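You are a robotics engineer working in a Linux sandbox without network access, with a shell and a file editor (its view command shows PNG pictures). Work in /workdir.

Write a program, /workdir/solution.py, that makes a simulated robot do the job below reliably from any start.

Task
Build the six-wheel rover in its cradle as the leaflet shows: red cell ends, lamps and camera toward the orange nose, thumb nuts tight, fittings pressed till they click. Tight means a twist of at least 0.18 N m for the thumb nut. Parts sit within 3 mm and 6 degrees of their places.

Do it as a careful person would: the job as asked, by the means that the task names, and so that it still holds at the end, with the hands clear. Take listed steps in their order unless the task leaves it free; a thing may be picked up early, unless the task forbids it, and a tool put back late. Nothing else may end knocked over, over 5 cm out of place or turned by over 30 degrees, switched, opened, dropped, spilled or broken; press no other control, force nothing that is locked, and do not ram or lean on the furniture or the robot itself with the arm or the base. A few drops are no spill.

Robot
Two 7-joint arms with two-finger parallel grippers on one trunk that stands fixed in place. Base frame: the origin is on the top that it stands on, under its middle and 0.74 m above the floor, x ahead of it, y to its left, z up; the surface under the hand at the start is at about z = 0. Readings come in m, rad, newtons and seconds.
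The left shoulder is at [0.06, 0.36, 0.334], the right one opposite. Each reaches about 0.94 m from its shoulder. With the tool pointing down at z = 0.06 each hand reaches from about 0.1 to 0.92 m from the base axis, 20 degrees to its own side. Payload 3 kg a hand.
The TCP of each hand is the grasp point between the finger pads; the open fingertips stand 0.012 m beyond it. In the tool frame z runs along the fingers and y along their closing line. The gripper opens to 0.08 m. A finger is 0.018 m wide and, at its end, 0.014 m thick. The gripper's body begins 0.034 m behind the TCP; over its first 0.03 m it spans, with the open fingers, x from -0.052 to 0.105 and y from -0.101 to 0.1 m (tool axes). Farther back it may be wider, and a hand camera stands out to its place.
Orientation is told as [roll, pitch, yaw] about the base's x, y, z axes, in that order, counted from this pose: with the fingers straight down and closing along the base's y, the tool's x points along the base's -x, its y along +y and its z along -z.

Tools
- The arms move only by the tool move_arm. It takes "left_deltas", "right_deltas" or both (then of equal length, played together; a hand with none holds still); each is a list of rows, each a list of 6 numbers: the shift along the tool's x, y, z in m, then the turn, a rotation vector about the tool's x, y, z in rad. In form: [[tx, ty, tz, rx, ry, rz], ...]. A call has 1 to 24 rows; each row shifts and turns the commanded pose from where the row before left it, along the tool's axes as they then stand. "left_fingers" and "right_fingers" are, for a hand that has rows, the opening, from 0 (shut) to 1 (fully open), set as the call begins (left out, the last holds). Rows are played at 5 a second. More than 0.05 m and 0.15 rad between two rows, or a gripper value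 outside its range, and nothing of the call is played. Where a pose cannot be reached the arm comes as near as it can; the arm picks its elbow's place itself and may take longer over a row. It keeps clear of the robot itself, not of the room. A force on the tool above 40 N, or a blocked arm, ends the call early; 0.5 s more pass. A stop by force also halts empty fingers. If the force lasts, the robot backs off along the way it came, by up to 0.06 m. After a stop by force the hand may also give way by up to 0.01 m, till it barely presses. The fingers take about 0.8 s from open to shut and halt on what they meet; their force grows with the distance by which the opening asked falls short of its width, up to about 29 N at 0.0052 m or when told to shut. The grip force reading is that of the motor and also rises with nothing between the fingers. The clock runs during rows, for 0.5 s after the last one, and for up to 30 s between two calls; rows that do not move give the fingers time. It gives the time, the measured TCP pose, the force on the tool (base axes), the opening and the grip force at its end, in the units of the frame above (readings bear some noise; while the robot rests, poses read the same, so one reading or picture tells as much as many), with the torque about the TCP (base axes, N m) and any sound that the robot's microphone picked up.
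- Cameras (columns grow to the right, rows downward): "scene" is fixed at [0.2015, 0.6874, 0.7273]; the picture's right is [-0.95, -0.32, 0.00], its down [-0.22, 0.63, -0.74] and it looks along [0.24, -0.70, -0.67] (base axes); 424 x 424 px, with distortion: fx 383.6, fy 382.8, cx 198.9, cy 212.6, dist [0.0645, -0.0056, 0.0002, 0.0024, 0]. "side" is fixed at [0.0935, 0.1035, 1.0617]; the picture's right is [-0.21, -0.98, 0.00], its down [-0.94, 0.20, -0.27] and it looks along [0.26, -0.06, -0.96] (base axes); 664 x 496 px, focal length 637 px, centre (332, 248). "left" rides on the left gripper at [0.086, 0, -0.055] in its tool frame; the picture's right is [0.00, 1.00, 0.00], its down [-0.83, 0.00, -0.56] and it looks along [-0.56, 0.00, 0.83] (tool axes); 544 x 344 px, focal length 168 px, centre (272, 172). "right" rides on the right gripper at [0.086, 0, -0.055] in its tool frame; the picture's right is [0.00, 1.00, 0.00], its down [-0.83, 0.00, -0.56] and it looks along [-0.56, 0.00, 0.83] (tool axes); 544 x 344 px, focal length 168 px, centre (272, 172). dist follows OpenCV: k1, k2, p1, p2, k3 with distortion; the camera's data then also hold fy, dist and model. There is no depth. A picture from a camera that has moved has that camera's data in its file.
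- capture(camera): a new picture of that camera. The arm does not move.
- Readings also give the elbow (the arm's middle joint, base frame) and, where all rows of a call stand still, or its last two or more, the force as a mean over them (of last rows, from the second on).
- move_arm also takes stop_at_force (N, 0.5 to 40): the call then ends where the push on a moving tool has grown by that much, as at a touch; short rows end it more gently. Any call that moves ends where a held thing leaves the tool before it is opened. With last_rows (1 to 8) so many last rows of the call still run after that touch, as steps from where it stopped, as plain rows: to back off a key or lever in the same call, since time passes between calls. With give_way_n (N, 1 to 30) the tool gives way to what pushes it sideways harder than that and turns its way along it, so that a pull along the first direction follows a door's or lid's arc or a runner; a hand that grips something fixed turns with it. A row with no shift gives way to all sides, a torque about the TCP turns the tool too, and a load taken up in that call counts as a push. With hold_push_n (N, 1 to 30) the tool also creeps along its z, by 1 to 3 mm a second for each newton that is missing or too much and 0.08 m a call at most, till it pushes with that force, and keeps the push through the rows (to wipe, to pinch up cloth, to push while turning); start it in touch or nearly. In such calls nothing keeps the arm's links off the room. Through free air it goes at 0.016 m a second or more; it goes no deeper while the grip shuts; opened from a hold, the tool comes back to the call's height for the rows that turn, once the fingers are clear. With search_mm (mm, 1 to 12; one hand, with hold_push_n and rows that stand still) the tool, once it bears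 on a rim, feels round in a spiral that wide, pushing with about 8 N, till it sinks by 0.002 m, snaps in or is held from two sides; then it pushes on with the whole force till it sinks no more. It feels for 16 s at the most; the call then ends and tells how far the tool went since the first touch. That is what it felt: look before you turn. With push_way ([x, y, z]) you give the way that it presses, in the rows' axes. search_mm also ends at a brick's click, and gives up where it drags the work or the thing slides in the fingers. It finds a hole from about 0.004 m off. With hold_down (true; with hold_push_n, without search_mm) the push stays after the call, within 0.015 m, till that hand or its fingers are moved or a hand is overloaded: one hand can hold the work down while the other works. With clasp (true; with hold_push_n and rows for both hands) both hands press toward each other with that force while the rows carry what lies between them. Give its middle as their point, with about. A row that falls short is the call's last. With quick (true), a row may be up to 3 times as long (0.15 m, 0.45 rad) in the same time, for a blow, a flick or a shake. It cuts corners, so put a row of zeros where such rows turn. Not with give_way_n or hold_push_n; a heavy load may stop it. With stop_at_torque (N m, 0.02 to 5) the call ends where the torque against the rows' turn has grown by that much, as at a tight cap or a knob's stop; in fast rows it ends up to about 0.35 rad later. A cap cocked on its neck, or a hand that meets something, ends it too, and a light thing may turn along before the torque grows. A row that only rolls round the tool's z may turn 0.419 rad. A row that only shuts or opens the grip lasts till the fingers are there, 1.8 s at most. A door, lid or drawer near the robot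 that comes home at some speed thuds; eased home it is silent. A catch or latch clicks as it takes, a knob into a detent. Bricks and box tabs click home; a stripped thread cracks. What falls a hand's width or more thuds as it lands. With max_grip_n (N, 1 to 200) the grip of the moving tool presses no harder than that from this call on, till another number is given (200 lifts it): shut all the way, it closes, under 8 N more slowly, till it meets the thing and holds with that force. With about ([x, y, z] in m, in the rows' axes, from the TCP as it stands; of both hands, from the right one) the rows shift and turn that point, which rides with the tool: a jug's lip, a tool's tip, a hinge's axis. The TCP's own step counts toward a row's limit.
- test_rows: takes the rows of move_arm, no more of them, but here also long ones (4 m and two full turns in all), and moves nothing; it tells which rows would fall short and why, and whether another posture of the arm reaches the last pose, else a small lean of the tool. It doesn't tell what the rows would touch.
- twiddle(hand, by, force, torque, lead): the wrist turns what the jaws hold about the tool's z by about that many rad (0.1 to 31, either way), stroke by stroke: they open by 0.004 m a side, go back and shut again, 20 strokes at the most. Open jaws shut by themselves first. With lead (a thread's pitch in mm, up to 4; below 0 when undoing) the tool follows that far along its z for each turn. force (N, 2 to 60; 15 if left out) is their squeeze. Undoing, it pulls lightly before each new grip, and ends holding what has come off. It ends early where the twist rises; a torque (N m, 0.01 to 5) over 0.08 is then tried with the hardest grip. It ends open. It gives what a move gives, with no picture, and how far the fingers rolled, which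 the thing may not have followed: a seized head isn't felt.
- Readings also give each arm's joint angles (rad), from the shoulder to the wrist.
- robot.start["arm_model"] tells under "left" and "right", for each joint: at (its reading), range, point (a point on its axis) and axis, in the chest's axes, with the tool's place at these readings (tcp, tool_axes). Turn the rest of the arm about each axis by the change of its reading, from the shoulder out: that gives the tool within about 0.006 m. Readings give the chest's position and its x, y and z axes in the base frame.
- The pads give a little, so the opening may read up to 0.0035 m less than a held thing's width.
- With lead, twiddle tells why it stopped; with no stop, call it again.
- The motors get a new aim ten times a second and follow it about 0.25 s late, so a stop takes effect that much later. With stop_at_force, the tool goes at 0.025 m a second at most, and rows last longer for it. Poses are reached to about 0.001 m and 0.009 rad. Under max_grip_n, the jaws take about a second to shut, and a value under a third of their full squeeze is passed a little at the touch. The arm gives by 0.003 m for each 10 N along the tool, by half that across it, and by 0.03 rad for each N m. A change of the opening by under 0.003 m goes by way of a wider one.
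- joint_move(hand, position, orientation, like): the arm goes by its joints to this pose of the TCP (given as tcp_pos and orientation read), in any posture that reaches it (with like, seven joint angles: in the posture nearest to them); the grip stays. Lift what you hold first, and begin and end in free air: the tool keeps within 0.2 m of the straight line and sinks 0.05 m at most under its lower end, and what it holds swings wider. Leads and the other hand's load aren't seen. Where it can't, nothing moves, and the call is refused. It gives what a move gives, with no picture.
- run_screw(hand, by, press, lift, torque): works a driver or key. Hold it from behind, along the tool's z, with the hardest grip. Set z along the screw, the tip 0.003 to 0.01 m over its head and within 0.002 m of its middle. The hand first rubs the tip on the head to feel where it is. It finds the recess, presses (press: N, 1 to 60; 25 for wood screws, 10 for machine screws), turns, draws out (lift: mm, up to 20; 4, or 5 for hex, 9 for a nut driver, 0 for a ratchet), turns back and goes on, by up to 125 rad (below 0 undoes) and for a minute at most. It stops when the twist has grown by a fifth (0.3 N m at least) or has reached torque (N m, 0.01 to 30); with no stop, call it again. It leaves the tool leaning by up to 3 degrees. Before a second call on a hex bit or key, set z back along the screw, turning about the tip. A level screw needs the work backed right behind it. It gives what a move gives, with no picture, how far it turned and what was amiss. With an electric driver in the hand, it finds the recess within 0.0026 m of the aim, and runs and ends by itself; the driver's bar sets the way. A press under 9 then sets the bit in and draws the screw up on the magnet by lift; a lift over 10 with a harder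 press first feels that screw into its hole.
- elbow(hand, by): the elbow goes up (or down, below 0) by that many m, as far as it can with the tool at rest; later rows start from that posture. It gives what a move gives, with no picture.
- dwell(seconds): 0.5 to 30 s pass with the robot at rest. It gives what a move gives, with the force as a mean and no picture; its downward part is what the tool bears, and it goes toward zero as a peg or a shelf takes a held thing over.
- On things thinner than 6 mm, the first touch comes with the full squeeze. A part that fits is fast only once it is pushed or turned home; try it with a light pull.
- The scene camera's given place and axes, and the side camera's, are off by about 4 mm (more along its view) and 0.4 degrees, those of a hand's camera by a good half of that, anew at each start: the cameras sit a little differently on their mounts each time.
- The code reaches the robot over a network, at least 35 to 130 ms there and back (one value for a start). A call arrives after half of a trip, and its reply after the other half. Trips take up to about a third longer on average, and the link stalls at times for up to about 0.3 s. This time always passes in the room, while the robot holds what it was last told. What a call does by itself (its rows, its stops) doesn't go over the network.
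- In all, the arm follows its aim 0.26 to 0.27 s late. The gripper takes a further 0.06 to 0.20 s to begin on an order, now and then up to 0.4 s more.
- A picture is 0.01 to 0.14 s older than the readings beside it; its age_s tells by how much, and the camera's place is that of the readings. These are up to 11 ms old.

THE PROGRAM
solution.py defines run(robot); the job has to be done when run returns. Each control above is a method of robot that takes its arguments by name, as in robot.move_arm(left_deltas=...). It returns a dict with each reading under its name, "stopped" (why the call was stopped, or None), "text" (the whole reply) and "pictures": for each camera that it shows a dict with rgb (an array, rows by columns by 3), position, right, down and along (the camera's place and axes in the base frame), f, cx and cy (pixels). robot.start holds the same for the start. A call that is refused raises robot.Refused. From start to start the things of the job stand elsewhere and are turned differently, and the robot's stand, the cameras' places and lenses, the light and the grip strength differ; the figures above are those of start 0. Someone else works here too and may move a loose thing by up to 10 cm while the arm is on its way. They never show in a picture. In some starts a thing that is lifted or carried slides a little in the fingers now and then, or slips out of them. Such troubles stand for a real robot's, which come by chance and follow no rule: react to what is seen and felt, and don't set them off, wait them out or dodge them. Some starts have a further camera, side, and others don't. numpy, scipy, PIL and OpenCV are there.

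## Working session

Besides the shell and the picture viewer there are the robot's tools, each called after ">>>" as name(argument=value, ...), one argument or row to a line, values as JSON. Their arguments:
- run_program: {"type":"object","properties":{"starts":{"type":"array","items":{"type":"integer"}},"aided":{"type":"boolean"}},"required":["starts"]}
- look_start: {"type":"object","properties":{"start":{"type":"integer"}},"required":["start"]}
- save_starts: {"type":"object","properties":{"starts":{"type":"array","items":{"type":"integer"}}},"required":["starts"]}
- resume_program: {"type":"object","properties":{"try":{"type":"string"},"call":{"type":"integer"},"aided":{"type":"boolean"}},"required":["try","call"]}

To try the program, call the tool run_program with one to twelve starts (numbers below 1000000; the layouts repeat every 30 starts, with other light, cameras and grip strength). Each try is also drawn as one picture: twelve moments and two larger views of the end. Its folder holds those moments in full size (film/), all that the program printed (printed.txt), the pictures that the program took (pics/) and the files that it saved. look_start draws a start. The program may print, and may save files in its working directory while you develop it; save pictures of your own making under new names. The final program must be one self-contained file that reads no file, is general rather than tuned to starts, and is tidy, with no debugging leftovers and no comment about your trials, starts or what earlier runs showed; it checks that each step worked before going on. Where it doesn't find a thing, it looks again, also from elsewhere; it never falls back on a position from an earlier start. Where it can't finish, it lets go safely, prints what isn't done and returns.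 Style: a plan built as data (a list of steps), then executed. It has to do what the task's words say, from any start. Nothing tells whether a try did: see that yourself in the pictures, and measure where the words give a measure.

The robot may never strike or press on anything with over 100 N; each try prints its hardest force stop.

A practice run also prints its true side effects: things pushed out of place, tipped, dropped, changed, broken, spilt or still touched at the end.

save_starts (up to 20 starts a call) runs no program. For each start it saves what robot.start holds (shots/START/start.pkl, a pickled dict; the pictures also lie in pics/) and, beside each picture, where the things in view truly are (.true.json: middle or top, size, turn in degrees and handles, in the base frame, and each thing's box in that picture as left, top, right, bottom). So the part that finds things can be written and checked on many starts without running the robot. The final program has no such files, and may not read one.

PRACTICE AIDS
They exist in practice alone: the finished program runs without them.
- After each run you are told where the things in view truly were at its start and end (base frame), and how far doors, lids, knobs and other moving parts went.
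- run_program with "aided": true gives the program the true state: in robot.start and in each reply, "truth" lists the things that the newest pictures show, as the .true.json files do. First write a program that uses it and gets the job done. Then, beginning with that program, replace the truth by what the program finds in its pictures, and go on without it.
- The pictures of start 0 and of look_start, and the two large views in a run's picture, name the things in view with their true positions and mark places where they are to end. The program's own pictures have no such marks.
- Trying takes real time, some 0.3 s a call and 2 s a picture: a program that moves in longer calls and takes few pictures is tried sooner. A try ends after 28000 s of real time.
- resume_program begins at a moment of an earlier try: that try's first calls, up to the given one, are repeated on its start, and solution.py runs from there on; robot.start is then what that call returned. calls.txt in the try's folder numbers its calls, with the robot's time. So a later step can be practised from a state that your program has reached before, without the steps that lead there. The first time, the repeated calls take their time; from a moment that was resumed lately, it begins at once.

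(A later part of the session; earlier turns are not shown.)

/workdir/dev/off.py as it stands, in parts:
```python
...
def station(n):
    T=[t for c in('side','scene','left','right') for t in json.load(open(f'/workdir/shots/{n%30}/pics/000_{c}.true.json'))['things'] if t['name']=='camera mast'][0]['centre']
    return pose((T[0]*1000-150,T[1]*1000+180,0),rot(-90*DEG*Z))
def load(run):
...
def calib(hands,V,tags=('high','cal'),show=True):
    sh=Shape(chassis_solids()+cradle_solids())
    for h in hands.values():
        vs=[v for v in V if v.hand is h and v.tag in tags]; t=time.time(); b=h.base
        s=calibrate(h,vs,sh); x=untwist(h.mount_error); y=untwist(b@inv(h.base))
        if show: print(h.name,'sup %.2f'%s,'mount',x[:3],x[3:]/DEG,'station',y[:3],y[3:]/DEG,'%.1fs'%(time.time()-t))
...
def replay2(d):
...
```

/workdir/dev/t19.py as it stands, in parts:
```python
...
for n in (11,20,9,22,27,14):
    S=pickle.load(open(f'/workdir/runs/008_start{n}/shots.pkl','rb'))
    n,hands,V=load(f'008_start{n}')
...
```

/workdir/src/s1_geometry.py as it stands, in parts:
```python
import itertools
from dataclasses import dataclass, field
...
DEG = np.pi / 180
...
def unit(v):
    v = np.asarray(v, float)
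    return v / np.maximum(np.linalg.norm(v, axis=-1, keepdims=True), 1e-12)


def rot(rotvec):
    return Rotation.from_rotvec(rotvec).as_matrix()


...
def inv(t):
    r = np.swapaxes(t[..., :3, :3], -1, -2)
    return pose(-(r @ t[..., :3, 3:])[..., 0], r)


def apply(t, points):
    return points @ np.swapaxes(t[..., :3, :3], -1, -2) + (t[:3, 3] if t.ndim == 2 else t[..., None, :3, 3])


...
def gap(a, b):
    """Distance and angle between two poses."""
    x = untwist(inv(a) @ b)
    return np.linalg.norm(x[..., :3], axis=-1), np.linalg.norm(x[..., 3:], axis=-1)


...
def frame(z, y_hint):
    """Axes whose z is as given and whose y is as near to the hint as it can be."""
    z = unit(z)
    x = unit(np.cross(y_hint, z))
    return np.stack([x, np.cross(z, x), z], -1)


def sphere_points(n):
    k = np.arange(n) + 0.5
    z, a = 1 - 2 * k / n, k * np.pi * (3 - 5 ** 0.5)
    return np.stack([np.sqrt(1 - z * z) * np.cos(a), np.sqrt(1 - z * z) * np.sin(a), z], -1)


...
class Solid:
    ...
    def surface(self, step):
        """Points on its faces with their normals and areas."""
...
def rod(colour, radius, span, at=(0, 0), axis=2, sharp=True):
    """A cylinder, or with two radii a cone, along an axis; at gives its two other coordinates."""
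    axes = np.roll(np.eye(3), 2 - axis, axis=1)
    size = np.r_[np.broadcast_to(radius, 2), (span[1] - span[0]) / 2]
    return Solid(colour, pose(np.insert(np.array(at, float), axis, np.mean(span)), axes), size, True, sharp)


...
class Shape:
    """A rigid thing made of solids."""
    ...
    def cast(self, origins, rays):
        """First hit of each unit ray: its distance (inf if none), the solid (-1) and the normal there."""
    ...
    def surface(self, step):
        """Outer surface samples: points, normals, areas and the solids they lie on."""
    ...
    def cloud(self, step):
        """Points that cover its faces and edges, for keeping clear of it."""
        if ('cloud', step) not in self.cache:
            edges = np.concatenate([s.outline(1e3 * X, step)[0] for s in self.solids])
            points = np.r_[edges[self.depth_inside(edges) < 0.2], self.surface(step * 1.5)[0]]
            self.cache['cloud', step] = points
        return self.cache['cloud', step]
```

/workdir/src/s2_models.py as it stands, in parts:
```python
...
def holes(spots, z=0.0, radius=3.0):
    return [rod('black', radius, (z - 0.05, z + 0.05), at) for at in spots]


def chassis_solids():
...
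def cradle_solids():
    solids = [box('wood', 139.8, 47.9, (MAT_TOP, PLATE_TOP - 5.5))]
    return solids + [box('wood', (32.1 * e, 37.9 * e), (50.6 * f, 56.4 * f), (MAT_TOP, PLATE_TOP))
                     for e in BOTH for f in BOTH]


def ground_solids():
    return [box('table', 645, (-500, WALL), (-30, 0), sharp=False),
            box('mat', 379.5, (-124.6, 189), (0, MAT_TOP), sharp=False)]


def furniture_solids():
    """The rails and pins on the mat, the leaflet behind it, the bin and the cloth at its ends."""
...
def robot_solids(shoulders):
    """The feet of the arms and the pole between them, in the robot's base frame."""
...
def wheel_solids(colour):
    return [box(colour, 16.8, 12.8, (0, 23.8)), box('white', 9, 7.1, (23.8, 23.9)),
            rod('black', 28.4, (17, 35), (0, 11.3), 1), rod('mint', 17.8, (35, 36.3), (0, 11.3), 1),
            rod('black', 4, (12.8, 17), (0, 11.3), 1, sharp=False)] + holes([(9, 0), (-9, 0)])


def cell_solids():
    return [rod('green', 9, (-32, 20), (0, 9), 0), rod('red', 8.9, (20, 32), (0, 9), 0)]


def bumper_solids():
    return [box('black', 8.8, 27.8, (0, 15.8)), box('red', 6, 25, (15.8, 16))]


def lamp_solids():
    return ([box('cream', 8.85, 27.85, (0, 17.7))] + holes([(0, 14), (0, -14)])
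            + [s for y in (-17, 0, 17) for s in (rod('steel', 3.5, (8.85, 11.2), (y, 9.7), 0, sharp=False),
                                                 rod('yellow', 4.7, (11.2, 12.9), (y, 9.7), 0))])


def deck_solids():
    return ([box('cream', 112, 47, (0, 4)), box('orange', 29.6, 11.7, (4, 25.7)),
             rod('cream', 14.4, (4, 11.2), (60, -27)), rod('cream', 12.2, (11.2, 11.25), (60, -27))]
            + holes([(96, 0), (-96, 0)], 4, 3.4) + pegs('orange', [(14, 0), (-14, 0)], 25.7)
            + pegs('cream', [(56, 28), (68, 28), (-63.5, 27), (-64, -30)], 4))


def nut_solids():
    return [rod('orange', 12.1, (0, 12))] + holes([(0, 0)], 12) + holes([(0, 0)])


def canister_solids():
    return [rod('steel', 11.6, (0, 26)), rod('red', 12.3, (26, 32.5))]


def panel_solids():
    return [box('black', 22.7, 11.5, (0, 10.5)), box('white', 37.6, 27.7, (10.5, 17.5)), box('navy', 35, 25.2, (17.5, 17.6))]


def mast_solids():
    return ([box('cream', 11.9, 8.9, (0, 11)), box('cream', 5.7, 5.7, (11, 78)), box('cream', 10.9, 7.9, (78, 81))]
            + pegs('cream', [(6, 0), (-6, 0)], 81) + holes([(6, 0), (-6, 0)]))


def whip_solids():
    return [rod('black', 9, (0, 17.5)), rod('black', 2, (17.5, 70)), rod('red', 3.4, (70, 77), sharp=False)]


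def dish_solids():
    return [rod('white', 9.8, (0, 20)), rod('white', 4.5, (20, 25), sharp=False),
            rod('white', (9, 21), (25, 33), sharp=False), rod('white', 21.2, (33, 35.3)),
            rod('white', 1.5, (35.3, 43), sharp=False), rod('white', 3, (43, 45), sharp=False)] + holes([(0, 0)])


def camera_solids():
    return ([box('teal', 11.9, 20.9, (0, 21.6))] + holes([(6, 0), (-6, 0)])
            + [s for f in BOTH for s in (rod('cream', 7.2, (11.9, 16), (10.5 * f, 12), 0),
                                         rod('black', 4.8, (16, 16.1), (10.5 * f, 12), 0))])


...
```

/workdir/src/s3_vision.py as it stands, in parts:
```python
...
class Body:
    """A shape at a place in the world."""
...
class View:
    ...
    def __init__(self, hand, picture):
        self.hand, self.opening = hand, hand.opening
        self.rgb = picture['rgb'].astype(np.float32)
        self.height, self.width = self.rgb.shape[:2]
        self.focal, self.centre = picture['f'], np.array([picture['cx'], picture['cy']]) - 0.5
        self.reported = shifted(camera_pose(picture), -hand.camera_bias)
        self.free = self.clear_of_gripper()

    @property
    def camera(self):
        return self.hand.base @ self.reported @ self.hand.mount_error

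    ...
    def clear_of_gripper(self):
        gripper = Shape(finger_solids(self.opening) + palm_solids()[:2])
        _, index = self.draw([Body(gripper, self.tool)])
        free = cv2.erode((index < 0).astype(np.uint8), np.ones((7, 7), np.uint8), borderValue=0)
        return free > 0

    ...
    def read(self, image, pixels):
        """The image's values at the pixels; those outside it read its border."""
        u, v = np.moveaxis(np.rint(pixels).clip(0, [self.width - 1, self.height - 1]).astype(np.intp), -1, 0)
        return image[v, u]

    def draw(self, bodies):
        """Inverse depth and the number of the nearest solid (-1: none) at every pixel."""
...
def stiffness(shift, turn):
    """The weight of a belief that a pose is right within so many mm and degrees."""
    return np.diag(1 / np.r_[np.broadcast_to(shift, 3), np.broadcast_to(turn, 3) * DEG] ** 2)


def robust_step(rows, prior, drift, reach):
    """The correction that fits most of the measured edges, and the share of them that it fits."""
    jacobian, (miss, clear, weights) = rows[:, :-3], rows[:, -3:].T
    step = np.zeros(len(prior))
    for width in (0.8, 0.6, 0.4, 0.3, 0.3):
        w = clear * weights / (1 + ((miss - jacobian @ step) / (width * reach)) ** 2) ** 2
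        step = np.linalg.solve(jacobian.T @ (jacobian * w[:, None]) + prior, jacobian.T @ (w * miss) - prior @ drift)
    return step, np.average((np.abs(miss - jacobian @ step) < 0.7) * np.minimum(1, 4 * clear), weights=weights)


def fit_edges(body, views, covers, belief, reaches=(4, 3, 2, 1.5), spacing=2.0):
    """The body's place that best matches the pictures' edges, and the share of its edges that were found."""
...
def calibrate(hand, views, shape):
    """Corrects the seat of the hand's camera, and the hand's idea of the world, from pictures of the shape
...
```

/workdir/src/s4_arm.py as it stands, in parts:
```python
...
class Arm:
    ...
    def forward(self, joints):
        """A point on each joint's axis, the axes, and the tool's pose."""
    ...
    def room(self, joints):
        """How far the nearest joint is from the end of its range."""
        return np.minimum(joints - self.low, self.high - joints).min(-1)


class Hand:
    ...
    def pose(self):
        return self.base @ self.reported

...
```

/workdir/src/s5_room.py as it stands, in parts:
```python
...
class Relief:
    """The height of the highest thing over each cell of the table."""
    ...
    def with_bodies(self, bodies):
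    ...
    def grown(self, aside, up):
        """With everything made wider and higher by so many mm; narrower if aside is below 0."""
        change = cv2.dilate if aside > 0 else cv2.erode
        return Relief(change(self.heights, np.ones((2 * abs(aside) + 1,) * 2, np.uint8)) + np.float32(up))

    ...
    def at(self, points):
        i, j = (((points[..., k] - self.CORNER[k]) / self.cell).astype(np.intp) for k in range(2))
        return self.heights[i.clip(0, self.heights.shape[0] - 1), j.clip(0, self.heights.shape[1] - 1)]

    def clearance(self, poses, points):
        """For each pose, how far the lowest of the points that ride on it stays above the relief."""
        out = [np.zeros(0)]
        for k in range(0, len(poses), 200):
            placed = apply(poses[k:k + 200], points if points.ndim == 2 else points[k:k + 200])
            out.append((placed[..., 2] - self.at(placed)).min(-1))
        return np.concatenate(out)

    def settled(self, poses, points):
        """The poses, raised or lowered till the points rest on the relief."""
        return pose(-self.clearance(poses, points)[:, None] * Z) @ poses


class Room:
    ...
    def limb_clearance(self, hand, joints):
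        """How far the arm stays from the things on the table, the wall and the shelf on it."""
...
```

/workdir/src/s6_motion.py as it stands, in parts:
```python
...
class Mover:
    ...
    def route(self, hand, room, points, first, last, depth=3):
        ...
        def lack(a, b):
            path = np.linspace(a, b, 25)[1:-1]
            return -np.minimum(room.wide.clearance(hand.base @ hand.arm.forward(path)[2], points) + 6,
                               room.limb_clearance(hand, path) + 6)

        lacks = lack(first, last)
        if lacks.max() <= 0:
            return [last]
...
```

```bash
cd /workdir; python3 - <<'E'
m=open('/workdir/src/s6_motion.py').read()
m=m.replace('''            path = np.linspace(a, b, 25)[1:-1]
            return -np.minimum(room.wide.clearance(hand.base @ hand.arm.forward(path)[2], points) + 6,
                               room.limb_clearance(hand, path) + 6)
''','''            path = np.linspace(a, b, 25)
            over_things = room.wide.clearance(hand.base @ hand.arm.forward(path)[2], points)
            spare = np.array([over_things, room.limb_clearance(hand, path)])
            allowed = np.linspace(spare[:, 0].clip(-12, 0) * (a is first), spare[:, -1].clip(-12, 0) * (b is last), 25).T
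            return (allowed - 6 - spare).max(0)[1:-1]
''')
open('/workdir/src/s6_motion.py','w').write(m)
g=open('/workdir/src/s2_models.py').read()
g=g.replace("(z - 0.05, z + 0.05)","(z - 0.08, z + 0.08)").replace("rod('orange', 12.1, (0, 12))] + holes([(0, 0)], 12)","rod('orange', 12.1, (0, 13.8))] + holes([(0, 0)], 13.8)")
open('/workdir/src/s2_models.py','w').write(g)
E
cd dev; cat > data.py <<'E'
"""survey recordings with truth, for developing the finder"""
from off import *
RUNS=['020_start0']+[f'022_start{n}' for n in (2,4,7,8,17,24,25,28)]+[f'008_start{n}' for n in (11,20,9,22,27,14)]
CH=Shape(chassis_solids()+cradle_solids())
def get(run):
    if run.startswith('008'):
        n,H,V=load(run); calib(H,V,show=False); V=[v for v in V if v.tag!='park']
    else:
        n,H,V=replay2(run)
        for h in H.values(): calibrate(h,[v for v in V if v.hand is h][:5],CH)
    return n,H,V
def truth(n):
    seen={}
    for c in ('side','scene','left','right'):
        for t in json.load(open(f'/workdir/shots/{n%30}/pics/000_{c}.true.json'))['things']: seen[(t['name'],tuple(t['centre']))]=t
    S=inv(station(n))
    return [dict(name=t['name'],c=apply(S,1000*np.array(t['centre'])),yaw=t['yaw']+90,tilt=t['tilt']) for t in seen.values()]
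E
cat > t24.py <<'E'
from data import *
import collections
K={'green cell':(cell_solids(),(0,0,9),0),'blue wheel unit':(wheel_solids('blue'),(0,11.5,11.3),0),'yellow wheel unit':(wheel_solids('yellow'),(0,11.5,11.3),180),
'headlamp bar':(lamp_solids(),(0,0,9),0),'rear bumper':(bumper_solids(),(0,0,8),0),'thumb nut':(nut_solids(),(0,0,7),0),'sample canister':(canister_solids(),(0,0,16.5),0),
'rover deck':(deck_solids(),(0,0,17.5),0),'rover camera':(camera_solids(),(0,0,11),0),'camera mast':(mast_solids(),(0,0,45),0)}
K={k:(Shape(a),b,c) for k,(a,b,c) in K.items()}
acc=collections.defaultdict(list)
for run in RUNS:
    n,H,V=get(run); h=H['left']
    B=[Body(Shape(ground_solids()+furniture_solids()+chassis_solids()+cradle_solids()),pose()),Body(Shape(robot_solids([(60,360,334),(60,-360,334)])),h.base)]
    for t in truth(n):
        if t['name'] in K and t['tilt']<10:
            sh,off,dy=K[t['name']]; B.append(Body(sh,pose(t['c'],rot(Z*(t['yaw']+dy)*DEG))@pose(-np.array(off,float))))
    col=np.array([s.colour for b in B for s in b.shape.solids]+['none']); mats=[]
    for v in V:
        _,ix=v.draw(B); L=np.log(v.rgb+4); c=col[ix]
        def px(k): return L[(cv2.erode((c==k).astype(np.uint8),np.ones((3,3)))>0)&v.free]
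        if len(px('mat'))<2000: continue
        g=np.median(px('mat'),0); mats.append(g)
        for k in set(col):
            p=px(k)
            if len(p)>15: acc[k].append(np.median(p,0)-g)
    print(run,[np.exp(np.percentile(np.array(mats)[i],[0,100],axis=0)).round().astype(int).tolist() for i in (slice(0,4),slice(-4,None))])
for k,a in acc.items():
    a=np.array(a); m=np.median(a,0); d=a-m; l=d.mean(1)
    print(k,len(a),(np.exp(m)*120).round(),'luma sd %.2f'%(1.48*np.median(abs(l))),'chroma sd',(1.48*np.median(abs(d-l[:,None]),0)).round(3)*100)
E
export OMP_NUM_THREADS=1 OPENBLAS_NUM_THREADS=1; time python3 t24.py
```

```text
020_start0 [[[100, 97, 99], [103, 101, 102]], [[80, 81, 84], [89, 91, 94]]]
022_start2 [[[77, 78, 82], [86, 88, 92]], [[89, 90, 94], [103, 104, 108]]]
022_start4 [[[121, 127, 133], [142, 148, 155]], [[76, 78, 80], [84, 86, 89]]]
022_start7 [[[87, 83, 83], [97, 94, 94]], [[71, 69, 67], [93, 91, 90]]]
022_start8 [[[80, 81, 85], [89, 91, 95]], [[85, 86, 90], [97, 98, 102]]]
022_start17 [[[91, 93, 97], [96, 98, 101]], [[80, 82, 86], [89, 91, 95]]]
022_start24 [[[99, 104, 110], [104, 109, 116]], [[88, 90, 95], [96, 99, 104]]]
022_start25 [[[83, 84, 87], [91, 92, 95]], [[73, 74, 77], [86, 87, 91]]]
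022_start28 [[[93, 98, 103], [101, 107, 111]], [[85, 85, 86], [97, 97, 98]]]
008_start11 [[[88, 85, 87], [97, 95, 96]], [[79, 78, 80], [106, 105, 106]]]
008_start20 [[[100, 100, 103], [111, 111, 114]], [[109, 108, 113], [115, 115, 120]]]
008_start9 [[[79, 82, 87], [88, 92, 97]], [[84, 85, 86], [91, 92, 93]]]
008_start22 [[[94, 94, 97], [115, 115, 119]], [[91, 92, 95], [103, 104, 107]]]
008_start27 [[[86, 94, 100], [91, 99, 106]], [[112, 113, 115], [115, 116, 118]]]
008_start14 [[[72, 75, 78], [87, 91, 93]], [[72, 71, 70], [88, 87, 86]]]
white 235 [202. 193. 183.] luma sd 0.12 chroma sd [2.  0.7 2. ]
robot 224 [213. 197. 175.] luma sd 0.16 chroma sd [2.  1.3 2.8]
paper 213 [214. 202. 185.] luma sd 0.06 chroma sd [1.  0.5 1.2]
steel 249 [119. 111. 106.] luma sd 0.25 chroma sd [6.8 1.2 6.2]
black 287 [45. 44. 43.] luma sd 0.15 chroma sd [2. 1. 2.]
table 288 [200. 166. 122.] luma sd 0.11 chroma sd [0.9 0.6 1.1]
cream 270 [260. 237. 200.] luma sd 0.07 chroma sd [0.7 0.3 0.9]
bin 154 [152. 129. 114.] luma sd 0.22 chroma sd [5.9 4.  4.3]
mat 288 [120. 120. 120.] luma sd 0.00 chroma sd [0. 0. 0.]
teal 263 [ 69. 101. 102.] luma sd 0.09 chroma sd [6.2 2.6 3.6]
wood 288 [200. 161. 109.] luma sd 0.08 chroma sd [1.3 0.7 1.4]
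none 200 [156. 143. 132.] luma sd 0.24 chroma sd [5.1 0.8 5.2]
blue 244 [ 59.  95. 148.] luma sd 0.13 chroma sd [5.5 2.  4.3]
yellow 265 [173. 127.  49.] luma sd 0.31 chroma sd [ 6.9  4.7 11.1]
red 269 [195.  60.  52.] luma sd 0.22 chroma sd [10.1  5.2  6.3]
green 153 [ 95. 149.  72.] luma sd 0.17 chroma sd [2.4 3.9 4.5]
cloth 118 [163. 130.  55.] luma sd 0.09 chroma sd [2.2 2.6 4.4]
orange 263 [198. 100.  59.] luma sd 0.11 chroma sd [5.1 1.8 6.4]
mint 156 [ 99. 110. 100.] luma sd 0.21 chroma sd [2.3 1.  2.3]
real	0m28.943s
user	0m27.981s
sys	0m0.352s
```

```bash
cd /workdir; python3 - <<'E'
v=open('/workdir/src/s3_vision.py').read()
v=v.replace("self.rgb = picture['rgb'].astype(np.float32)","self.rgb = np.ascontiguousarray(picture['rgb'])")
v=v.replace("        self.free = self.clear_of_gripper()\n","        self.free, self.misfits = self.clear_of_gripper(), None\n")
open('/workdir/src/s3_vision.py','w').write(v)
E
cat > src/s7_kinds.py <<'E'
from s6_motion import *  # SECTION

# ======================================================================================
# The parts, and the leaflet's steps.
# ======================================================================================

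# How each colour shows beside a mat of (120, 120, 120), and how much its brightness, strength and hue vary.
PALETTE = {
    'mat': ((120, 120, 120), 0.17, 0.03, 0.015),
    'table': ((200, 166, 122), 0.17, 0.04, 0.02),
    'wood': ((200, 161, 109), 0.25, 0.05, 0.02),
    'teal': ((66, 99, 101), 0.25, 0.08, 0.04),
    'orange': ((198, 100, 59), 0.25, 0.14, 0.04),
    'cream': ((225, 205, 173), 0.25, 0.04, 0.02),
    'white': ((202, 193, 183), 0.25, 0.04, 0.02),
    'steel': ((135, 128, 122), 0.35, 0.06, 0.03),
    'black': ((45, 44, 43), 0.33, 0.06, 0.03),
    'blue': ((59, 95, 148), 0.3, 0.14, 0.04),
    'navy': ((65, 72, 110), 0.3, 0.14, 0.04),
    'yellow': ((190, 140, 49), 0.33, 0.2, 0.05),
    'red': ((195, 60, 52), 0.3, 0.2, 0.06),
    'green': ((95, 149, 72), 0.28, 0.12, 0.05),
    'mint': ((99, 112, 102), 0.3, 0.05, 0.03),
}
COLOURS = list(PALETTE)
DIRECTIONS = sphere_points(200)


def colour_numbers(solids):
    """Each solid's place in the palette; the one after the last stands for any colour."""
    return np.array([COLOURS.index(s.colour) if s.colour in PALETTE else len(COLOURS) for s in solids], np.uint8)


def up_to_z(up):
    """A rotation that turns this direction of a thing straight up."""
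    return frame(up, Y if abs(unit(up)[1]) < 0.9 else X).T


@dataclass
class Pinch:
    """A way to hold a part: the line along which the fingers close, through each of some points."""
    axis: np.ndarray
    points: list
    cost: float = 0.0
    fitting_cost: float = 0.0   # what comes on top if the part is to be pushed home in this hold


@dataclass(eq=False)
class Kind:
    name: str
    solids: list
    rests: list                 # what may point up when it lies on a table; the usual way first
    pinches: list
    symmetry: tuple = (Z, 1)    # it is the same after any of so many turns about this axis
    fastening: str = 'click'
    top: float = None           # the height at which a fingertip can press it home
    rarity: float = 0.05        # how much better the pictures have to match before it is taken to have tumbled

    def __post_init__(self):
        self.shape, self.rests = Shape(self.solids), unit(self.rests)
        self.cloud = self.shape.cloud(4)
        self.middle = (self.cloud.min(0) + self.cloud.max(0)).round(1) / 2
        self.radius = np.linalg.norm(self.cloud - self.middle, axis=1).max()
        axis, count = self.symmetry
        self.turns = self.turned(rot(np.arange(count)[:, None] * axis * 2 * np.pi / count))

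    def turned(self, rotations):
        """Motions that turn it about its middle."""
        return pose(self.middle - rotations @ self.middle, rotations)

    @functools.cached_property
    def samples(self):
        """Points on its surface, their colours, and the area that each shows in each of DIRECTIONS."""
        points, normals, areas, owners = self.shape.surface(1.5 + self.radius / 50)
        pick = np.searchsorted(np.cumsum(areas), (np.arange(260) + 0.5) / 260 * areas.sum())
        points, normals = points[pick], normals[pick]
        shown = (DIRECTIONS @ normals.T).clip(0) * areas.sum() / 260
        for row, direction in zip(shown, DIRECTIONS):
            row *= self.shape.cast(points + 0.3 * normals, np.tile(direction, (260, 1)))[1] < 0
        return points.astype(np.float32), colour_numbers(self.solids)[owners[pick]], shown.astype(np.float32)

    def apart(self, a, b):
        """Distance of the middles, and the least angle, between two poses of it."""
        axis, count = self.symmetry
        shift = np.linalg.norm(a[:3, :3] @ self.middle + a[:3, 3] - b[:3, :3] @ self.middle - b[:3, 3])
        if count > 2:
            return shift, np.arccos(np.clip((a[:3, :3] @ axis) @ (b[:3, :3] @ axis), -1, 1))
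        return shift, gap(a @ self.turns, b)[1].min()


@dataclass(eq=False)
class Part(Body):
    kind: Kind = None
    built: bool = False

    @property
    def middle(self):
        return apply(self.place, self.kind.middle)


def wheel_kind(colour):
    rolls = np.arange(8) * np.pi / 4
    upright = np.c_[np.sin(rolls), np.zeros(8), np.cos(rolls)]
    leaning = [(0, 0.497, 0.868), (0, 0.47, -0.883), (0.932, 0.363, 0), (-0.932, 0.363, 0)]
    tread = [(28 * x, 26, 11.3 + 28 * z) for x, _, z in upright]
    pinches = [Pinch(X, [(0, 0, 14), (0, -6, 14), (0, -11, 14), (0, 4, 14)]), Pinch(Y, tread, 0.1, 0.3), Pinch(Z, [(0, -2, 12), (10, -2, 12), (-10, -2, 12)], 0.1, np.inf)]
    pinches += [Pinch(axis, [(0, 26, 11.3)], 0.25, 0.4) for axis in upright[:4]]
    return Kind(f'{colour} wheel', wheel_solids(colour), [*upright, *leaning, -Y, Y], pinches, top=23.8, rarity=0)


SIDES = [Z, X, -X, -Z, Y, -Y]
CELL = Kind('cell', cell_solids(), [Z], [Pinch(Y, [(0, 0, 9), (6, 0, 9), (-6, 0, 9)]), Pinch(Y, [(20, 0, 9), (-20, 0, 9)], 0.3, np.inf),
                                         Pinch(X, [(0, 0, 9)], 0.4, np.inf)], (X, 36), top=18, rarity=0)
BLUE_WHEEL, YELLOW_WHEEL = wheel_kind('blue'), wheel_kind('yellow')
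BUMPER = Kind('bumper', bumper_solids(), SIDES[:4], [Pinch(X, [(0, 0, 9)]), Pinch(Y, [(0, 0, 9)], 0.05),
                                                     Pinch(X, [(0, 17, 9), (0, -17, 9)], 0.2, np.inf)], (Z, 2), top=16)
LAMP_BAR = Kind('lamp bar', lamp_solids(), SIDES[:4], [Pinch(Y, [(0, 0, 10)]), Pinch(X, [(0, 0, 10), (0, 8.5, 10), (0, -8.5, 10)], 0.3),
                                                       Pinch(Z, [(0, 0, 9)], 0.2, np.inf)], top=17.7)
DECK = Kind('deck', deck_solids(), [Z], [Pinch(Y, [(0, 0, 18)]), Pinch(X, [(0, 0, 18)], 0.1)], fastening='set')
NUT = Kind('thumb nut', nut_solids(), [Z, X], [Pinch(Y, [(0, 0, 10)])], (Z, 24), fastening='screw')
CANISTER = Kind('canister', canister_solids(), [Z, X, -Z], [Pinch(Y, [(0, 0, 25), (0, 0, 17)])], (Z, 24), fastening='set')
PANEL = Kind('solar panel', panel_solids(), [Z, -Z], [Pinch(Y, [(0, 0, 14)]), Pinch(Y, [(22, 0, 14), (-22, 0, 14)], 0.3, np.inf),
                                                      Pinch(X, [(0, 0, 14)], 0.6)], (Z, 2), top=17.6)
MAST = Kind('mast', mast_solids(), [Z, X, -X, Y, -Y], [Pinch(axis, [(0, 0, 70), (0, 0, 55), (0, 0, 35)]) for axis in (X, Y)])
WHIP = Kind('whip', whip_solids(), [Z, X], [Pinch(Y, [(0, 0, 11)]), Pinch(Y, [(0, 0, 60)], 0.3, 0.3)], (Z, 24))
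DISH = Kind('dish', dish_solids(), [Z, (0.946, 0, 0.326), (0.42, 0, -0.91)], [Pinch(Y, [(0, 0, 33)]), Pinch(Y, [(0, 0, 11)], 0.1)], (Z, 24))
CAMERA = Kind('camera', camera_solids(), SIDES, [Pinch(Y, [(0, 0, 12)]), Pinch(X, [(0, 0, 12)], 0.3),
                                                 Pinch(Z, [(0, 0, 11)], 0.2, np.inf)], top=21.6)

# The box's contents, in the order in which they are looked for: large and plain things first.
CONTENTS = ([DECK] + [BLUE_WHEEL] * 3 + [YELLOW_WHEEL] * 3 + [CELL] * 2
            + [PANEL, CAMERA, NUT, NUT, BUMPER, CANISTER, DISH, MAST, LAMP_BAR, WHIP])
E
sed -i 's/^import itertools$/import functools\nimport itertools/' src/s1_geometry.py
cat > src/s8_finding.py <<'E'
from s7_kinds import *  # SECTION

# ======================================================================================
# Finding the parts.  A pose is judged by how much better its colours explain the
# pictures than what is known to be there already.
# ======================================================================================

FULL_MARK = 100     # of a pixel that has the part's colour and not the background's
CUBE_TURNS = Rotation.create_group('O').as_matrix()


def colour_misfits(logs):
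    """For each colour and pixel, by how much that colour fits worse than the best one."""
    costs = np.empty((len(PALETTE) + 1,) + logs.shape[:2], np.float32)
    for cost, (rgb, *spreads) in zip(costs, PALETTE.values()):
        mean = np.log(rgb)
        strength = unit(mean - mean.mean() + [0.01, 0, -0.01])
        axes = np.array([np.full(3, 1 / 3), strength, np.cross(unit([1, 1, 1]), strength)]) / np.array(spreads)[:, None]
        off = cv2.transform(logs, np.c_[axes, -axes @ mean])
        cost[:] = 4.5 * cv2.log(1 + cv2.transform(off * off, np.full((1, 3), 1 / 6))) + np.log(spreads).sum()
    costs[-1] = costs[:-1].min(0)
    return ((costs - costs[-1]) * (FULL_MARK / 2.5)).clip(0, 2 * FULL_MARK).astype(np.uint8)


class Sight:
    """A picture beside what is known to be in it."""

    def __init__(self, view, bodies):
        self.view, self.to_camera = view, inv(view.camera)
        self.cover = np.zeros(view.free.shape, np.float32)
        self.expected = np.full(view.free.shape, len(COLOURS), np.uint8)
        self.add(bodies)

    def add(self, bodies):
        view = self.view
        nearness, index = view.draw(bodies)
        nearer = nearness > self.cover
        self.cover[nearer] = nearness[nearer]
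        self.expected[nearer] = colour_numbers([s for body in bodies for s in body.shape.solids])[index[nearer]]
        if view.misfits is None:
            logs = np.log(view.rgb + np.float32(4))
            plain = view.free & np.isin(self.expected, [COLOURS.index(c) for c in ('mat', 'table', 'wood', 'teal', 'cream')])
            nominal = np.log([rgb for rgb, *_ in PALETTE.values()])
            light = np.median(logs[plain][::5] - nominal[self.expected[plain][::5]], 0) if plain.any() else np.zeros(3)
            view.misfits = colour_misfits(logs - light.astype(np.float32))
        self.unexplained = np.full(view.free.shape, FULL_MARK, np.uint8)
        for colour in np.nonzero(np.bincount(self.expected.ravel()))[0]:
            here = cv2.dilate((self.expected == colour).view(np.uint8), np.ones((3, 3), np.uint8))
            self.unexplained = np.minimum(self.unexplained, view.misfits[colour] | (here - np.uint8(1)))

    def marks(self, colours, v, u):
        return (self.unexplained[v, u].astype(np.int16) - self.view.misfits[colours, v, u]).clip(-FULL_MARK) / np.float32(FULL_MARK)

    def spot(self, points):
        """For points in the camera's frame: row, column, depth, and whether nothing hides them."""
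        pixels, depth = self.view.pixels(points)
        u = (pixels[..., 0] + 0.5).clip(0, self.view.width - 1).astype(np.intp)
        v = (pixels[..., 1] + 0.5).clip(0, self.view.height - 1).astype(np.intp)
        return v, u, depth, self.view.free[v, u] & (self.cover[v, u] * (depth - 3) < 1) & (depth > 20)

    def shows(self, point, radius):
        """How well the picture shows a ball at the point: the share that is in sight over the distance."""
        around = point + radius * 0.7 * DIRECTIONS[:100:3]
        return self.spot(apply(self.to_camera, around))[3].mean() / np.linalg.norm(self.view.camera[:3, 3] - point)

    def score(self, kind, poses):
        """For each pose, the sum of the marks over the pixels that the part would show in, and their number."""
        points, colours, shown = kind.samples
        seen_from = (self.to_camera @ poses).astype(np.float32)
        eyes = inv(seen_from)[:, :3, 3] - kind.middle
        v, u, depth, visible = self.spot(apply(seen_from, points))
        areas = shown[(eyes @ DIRECTIONS.T).argmax(1)] * visible * (self.view.focal / depth.clip(20)) ** 2
        return np.array([(areas * self.marks(colours, v, u)).sum(1), areas.sum(1)])

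    def exact_score(self, kind, place):
        nearness, index = self.view.draw([Body(kind.shape, place)])
        v, u = np.nonzero((index >= 0) & self.view.free & (self.cover * (1 - 3 * nearness) < nearness))
        return np.array([self.marks(colour_numbers(kind.solids)[index[v, u]], v, u).sum(), len(v)])


@dataclass
class Guess:
    """A pose that a part may have."""
    place: np.ndarray
    score: float        # by which guesses from the same pictures are ranked
    match: float        # the mean mark of its pixels
    support: float      # the share of its edges that were found
    lead: float = 1.0   # how far the next best way round falls behind


class Finder:
    """Finds parts of one kind in some pictures, lying on the given ground."""

    def __init__(self, kind, sights, ground):
        self.kind, self.sights, self.ground = kind, sights, ground
        self.random = np.random.default_rng(0)
        self.feet = kind.cloud[np.unique((kind.cloud @ DIRECTIONS.T).argmax(0))]
        self.feet = np.r_[self.feet, kind.cloud[::max(1, len(kind.cloud) // 120)]]

    def likely_spots(self, centre, reach, count):
        """Places at which the pictures show the kind's colours."""
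        kind = self.kind
        xs, ys = (np.arange(max(c - reach, low), min(c + reach, high), 4.0) for c, low, high in zip(centre, (-600, -400), (600, 420)))
        grid = np.stack(np.meshgrid(xs, ys, [0], indexing='ij'), -1)[:, :, 0]
        grid[..., 2] = self.ground.at(grid) + min(0.55 * kind.radius, 22)
        _, colours, shown = kind.samples
        shares = np.bincount(colours, shown[DIRECTIONS @ kind.rests[0] > -0.2].sum(0))
        present = np.nonzero(shares)[0]
        marks, weights = 0, 1e-6
        for sight in self.sights:
            v, u, depth, visible = sight.spot(apply(sight.to_camera, grid))
            marks = marks + sight.marks(present[:, None, None], v, u) * visible / depth
            weights = weights + visible / depth
        size = int(np.clip(kind.radius / 3, 4, 24))
        seen = ndimage.uniform_filter((marks / (weights + 1e-3)).clip(0), (1, size, size))
        merit = np.sqrt(seen.clip(0) * shares[present, None, None]).sum(0)
        peaks = np.argwhere((merit == ndimage.maximum_filter(merit, size + 2)) & (merit > 0))
        return [grid[i, j] for i, j in sorted(peaks, key=lambda peak: -merit[tuple(peak)])[:count]]

    def sights_of(self, point, count=5):
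        ranked = sorted(((sight.shows(point, self.kind.radius), k) for k, sight in enumerate(self.sights)), reverse=True)
        return [self.sights[k] for quality, k in ranked[:count] if quality > 0]

    def rarity(self, poses):
        return self.kind.rarity * (poses[..., 2, :3] @ self.kind.rests[0] < 0.75)

    def climb(self, poses, sights, shift, turn, rounds, keep):
        """The best of the poses, each bettered by random steps that grow smaller."""
        def judge(candidates):
            candidates = self.ground.settled(candidates, self.feet)
            marks, area = sum(sight.score(self.kind, candidates) for sight in sights)
            return candidates, marks - self.rarity(candidates) * area

        poses, scores = judge(poses)
        for k in range(rounds):
            best = np.argsort(-scores)[:max(3, round(keep * 0.8 ** k))]
            poses, scores, n = poses[best], scores[best], len(best) * 14
            steps = self.random.normal(size=(n, 6)) * (self.random.random((n, 6)) < 0.6) * 0.78 ** k
            parents = np.repeat(poses, 14, 0)
            middles = parents[:, :3, :3] @ self.kind.middle + parents[:, :3, 3]
            children, marks = judge(pose(middles + steps[:, :3] * shift, rot(steps[:, 3:] * turn)) @ pose(-middles) @ parents)
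            fittest = marks.reshape(-1, 14).argmax(1) + 14 * np.arange(len(best))
            better = marks[fittest] > scores
            poses[better], scores[better] = children[fittest[better]], marks[fittest[better]]
        return poses[np.argsort(-scores)], np.sort(scores)[::-1]

    def rough(self, spot, sights):
        """Good poses near the spot, of all ways to lie."""
        kind = self.kind
        ways = [rot(Z * yaw) @ up_to_z(up) for up in kind.rests for yaw in np.arange(24) * np.pi / 12]
        ways = np.array(ways + list(Rotation.random(60, self.random).as_matrix()))
        ways = np.resize(ways, (max(2 * len(ways), 500), 3, 3))
        middles = spot + self.random.normal(size=(len(ways), 3)) * min(0.25 * kind.radius, 10)
        return self.climb(pose(middles - ways @ kind.middle, ways), sights, min(0.15 * kind.radius, 6), 0.2, 8, 24)

    def polish(self, place, sights):
        """The guess that the edges in the pictures make of a pose that is nearly right."""
        kind, views, covers = self.kind, [s.view for s in sights], [s.cover for s in sights]
        for reaches, looseness in (((4, 3, 2), 1.0), ((2, 1.5, 1.5), 0.15)):
            place = self.ground.settled(place[None], self.feet)[0]
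            lowest = self.feet[np.argsort(self.feet @ place[2, :3])[:4]].mean(0)
            belief = stiffness_at(inv(place) @ pose(apply(place, lowest)), (6, 6, 2 * looseness), 8)
            place, support = fit_edges(Body(kind.shape, place), views, covers, belief, reaches)
        marks, area = sum(sight.exact_score(kind, place) for sight in sights)
        return Guess(place, marks + (0.3 * support - self.rarity(place)) * area, marks / max(area, 1), support)

    def settle_on(self, poses, sights):
        """The best guess among the poses and the other ways round of the first of them."""
        kind, guesses = self.kind, []
        turned = np.repeat(poses[0] @ kind.turned(CUBE_TURNS), 1, 0)
        if 'wheel' in kind.name:
            axle = np.array([0, 0, 11.3])
            rolls = rot(np.arange(1, 16)[:, None] * Y * np.pi / 8)
            turned = np.r_[turned, poses[0] @ pose(axle - rolls @ axle, rolls)]
        finalists = []
        for place in self.climb_each(np.r_[poses, turned], sights):
            if len(finalists) < 4 and all(kind.apart(place, other)[1] > 0.5 for other in finalists):
                finalists.append(place)
        guesses = sorted((self.polish(place, sights) for place in finalists), key=lambda guess: -guess.score)
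        best = guesses[0]
        rivals = [g.score for g in guesses if kind.apart(g.place, best.place)[1] > 0.5]
        best.lead = (best.score - max(rivals, default=0)) / max(abs(best.score), 1)
        return best

    def climb_each(self, poses, sights):
        return self.climb(poses, sights, 2.0, 0.1, 5, 28)[0]

    def search(self, centre=(0, 0), reach=1000, count=5):
        """The best guess within reach of the centre, or None."""
        tries = []
        for spot in self.likely_spots(centre, reach, count):
            sights = self.sights_of(spot)
            if sights:
                poses, scores = self.rough(spot, sights)
                area = sum(sight.view.focal ** 2 * sight.shows(spot, self.kind.radius) ** 2 for sight in sights)
                tries.append((scores[0] / area, poses, sights))
        if not tries:
            return None
        _, poses, sights = max(tries, key=lambda t: t[0])
        return self.settle_on(poses, sights)
E
python3 - <<'E'
v=open('/workdir/src/s3_vision.py').read()
v=v.replace('''def robust_step''','''def stiffness_at(pivot, shift, turn):
    """The same for a belief about a frame that is fixed to the thing at the pivot."""
    r, p = pivot[:3, :3].T, pivot[:3, 3]
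    to_pivot = np.block([[r, -r @ np.cross(np.eye(3), p)], [np.zeros((3, 3)), r]])
    return to_pivot.T @ stiffness(shift, turn) @ to_pivot


def robust_step''')
open('/workdir/src/s3_vision.py','w').write(v)
E
cat > dev/det.py <<'E'
from data import *
from s8_finding import *
NAMES={'green cell':CELL,'blue wheel unit':BLUE_WHEEL,'yellow wheel unit':YELLOW_WHEEL,'headlamp bar':LAMP_BAR,'rear bumper':BUMPER,'thumb nut':NUT,'sample canister':CANISTER,'rover deck':DECK,'rover camera':CAMERA,'camera mast':MAST}
FIX=Shape(ground_solids()+furniture_solids()+chassis_solids()+cradle_solids())
def fixed(H): return [Body(FIX,pose()),Body(Shape(robot_solids([(60,360,334),(60,-360,334)])),H['left'].base)]
def ang(T,k):
    yaw=np.arctan2(T[1,0],T[0,0])/DEG+(180 if k is YELLOW_WHEEL else 0); return (yaw+180)%360-180,np.arccos(T[2,2])/DEG
def detect(run,verbose=True):
    n,H,V=get(run); B=fixed(H); t=time.time()
    S=[Sight(v,B) for v in V]; ground=Relief().with_bodies(B[:1]).grown(-1,0); out=[]; TR=truth(n); t0=time.time()-t
    for k in CONTENTS:
        t=time.time(); g=Finder(k,S,ground).search(); p=Part(k.shape,g.place,k); out.append((p,g))
        for s in S: s.add([p])
        c=[x for x in TR if NAMES.get(x['name']) is k]; y,tl=ang(g.place,k); e=''; bad=g.match<0.4 or g.lead<0.05
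        if c:
            x=min(c,key=lambda x:np.linalg.norm(x['c']-p.middle)); d=p.middle-x['c']; dy=(y-x['yaw']+180)%360-180
            if k.symmetry[1]==2: dy=(dy+90)%180-90
            if k.symmetry[1]>2 and k is not CELL: dy=0
            dt=0 if k is CELL else tl-x['tilt']
            e=f"d={d.round(1)} dyaw={dy:.0f} tilt={tl:.0f}/{x['tilt']}"; bad|=np.linalg.norm(d)>4 or abs(dy)>8 or abs(dt)>8
        else: e=f'tilt={tl:.0f}'
        if verbose or bad: print(f"{run[4:]} {k.name:12s} {p.middle.round()} m={g.match:.2f} s={g.support:.2f} lead={g.lead:.2f} {time.time()-t:.1f}s",e,'<<<' if bad else '')
    pickle.dump([(p.kind.name,p.place) for p,g in out],open(f'/workdir/v/det_{run}.pkl','wb'))
    return V,S,out
if __name__=='__main__':
    for r in sys.argv[2:] or RUNS: V,S,out=detect(r,sys.argv[1]=='v')
E
cd dev; time python3 det.py v 020_start0
```

```text
start0 deck         [-598. -149.   90.] m=0.38 s=0.38 lead=0.07 0.9s d=[-589.3 -286.4   54.3] dyaw=-1 tilt=95/0 <<<
start0 blue wheel   [195.  49.  38.] m=0.79 s=0.77 lead=0.15 1.3s d=[ 0.2  0.1 -0.6] dyaw=0 tilt=9/9 
start0 blue wheel   [ 119. -132.   28.] m=0.72 s=0.75 lead=0.15 1.4s d=[ 0.6 -0.1 -0.7] dyaw=-0 tilt=9/9 
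start0 blue wheel   [  62. -159.   25.] m=0.74 s=0.69 lead=0.13 1.3s d=[-0.2 -1.  -0.6] dyaw=2 tilt=81/82 
start0 yellow wheel [-275.  -37.   39.] m=0.64 s=0.66 lead=0.27 1.3s d=[ 0.2 -0.4 -0.3] dyaw=-0 tilt=1/0 
start0 yellow wheel [-288.  216.   25.] m=0.43 s=0.78 lead=0.13 1.1s d=[-0.8 -0.3 -0.7] dyaw=0 tilt=31/33 
start0 yellow wheel [-115. -124.   28.] m=0.62 s=0.76 lead=0.20 1.0s d=[ 0.2 -0.4 -0.5] dyaw=1 tilt=8/9 
start0 cell         [-318.   38.   19.] m=0.82 s=0.63 lead=0.58 1.1s d=[ 0.3 -0.   0.3] dyaw=0 tilt=4/9 
start0 cell         [-269. -180.    9.] m=0.66 s=0.71 lead=0.61 1.2s d=[ 1.1 -0.4  0.4] dyaw=0 tilt=10/9 
start0 solar panel  [378. 164.  19.] m=0.70 s=0.76 lead=0.54 0.8s tilt=1 
start0 camera       [334.  27.  22.] m=0.76 s=0.68 lead=0.21 1.2s d=[-2.3 -1.1  0.6] dyaw=-2 tilt=2/0 
start0 thumb nut    [  7. 151.  24.] m=0.87 s=0.38 lead=0.00 1.0s d=[235.7 125.6   6.8] dyaw=0 tilt=118/0 <<<
start0 thumb nut    [-25. 140.  22.] m=0.76 s=0.38 lead=0.08 1.0s d=[203.9 115.1   4.9] dyaw=0 tilt=29/0 <<<
start0 bumper       [-180.  -74.   19.] m=0.67 s=0.86 lead=1.03 1.1s d=[ 0.  -0.1  0.9] dyaw=-0 tilt=1/0 
start0 canister     [119. 376.  18.] m=0.72 s=0.32 lead=0.12 0.6s d=[-173.5  217.4   -9.5] dyaw=0 tilt=113/0 <<<
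start0 dish         [-108.  382.   19.] m=0.96 s=0.25 lead=1.00 0.6s tilt=64 
start0 mast         [-65. 112.  44.] m=0.87 s=0.22 lead=0.06 1.1s d=[-245.2  -38.2  -11.4] dyaw=9 tilt=128/0 <<<
start0 lamp bar     [-90. 102.  27.] m=0.85 s=0.33 lead=0.03 1.1s d=[-435.   207.9    7.9] dyaw=-39 tilt=19/0 <<<
start0 whip         [  96. -129.   17.] m=0.40 s=0.36 lead=0.02 1.0s tilt=78 <<<
real	0m22.993s
user	0m22.205s
sys	0m0.309s
```

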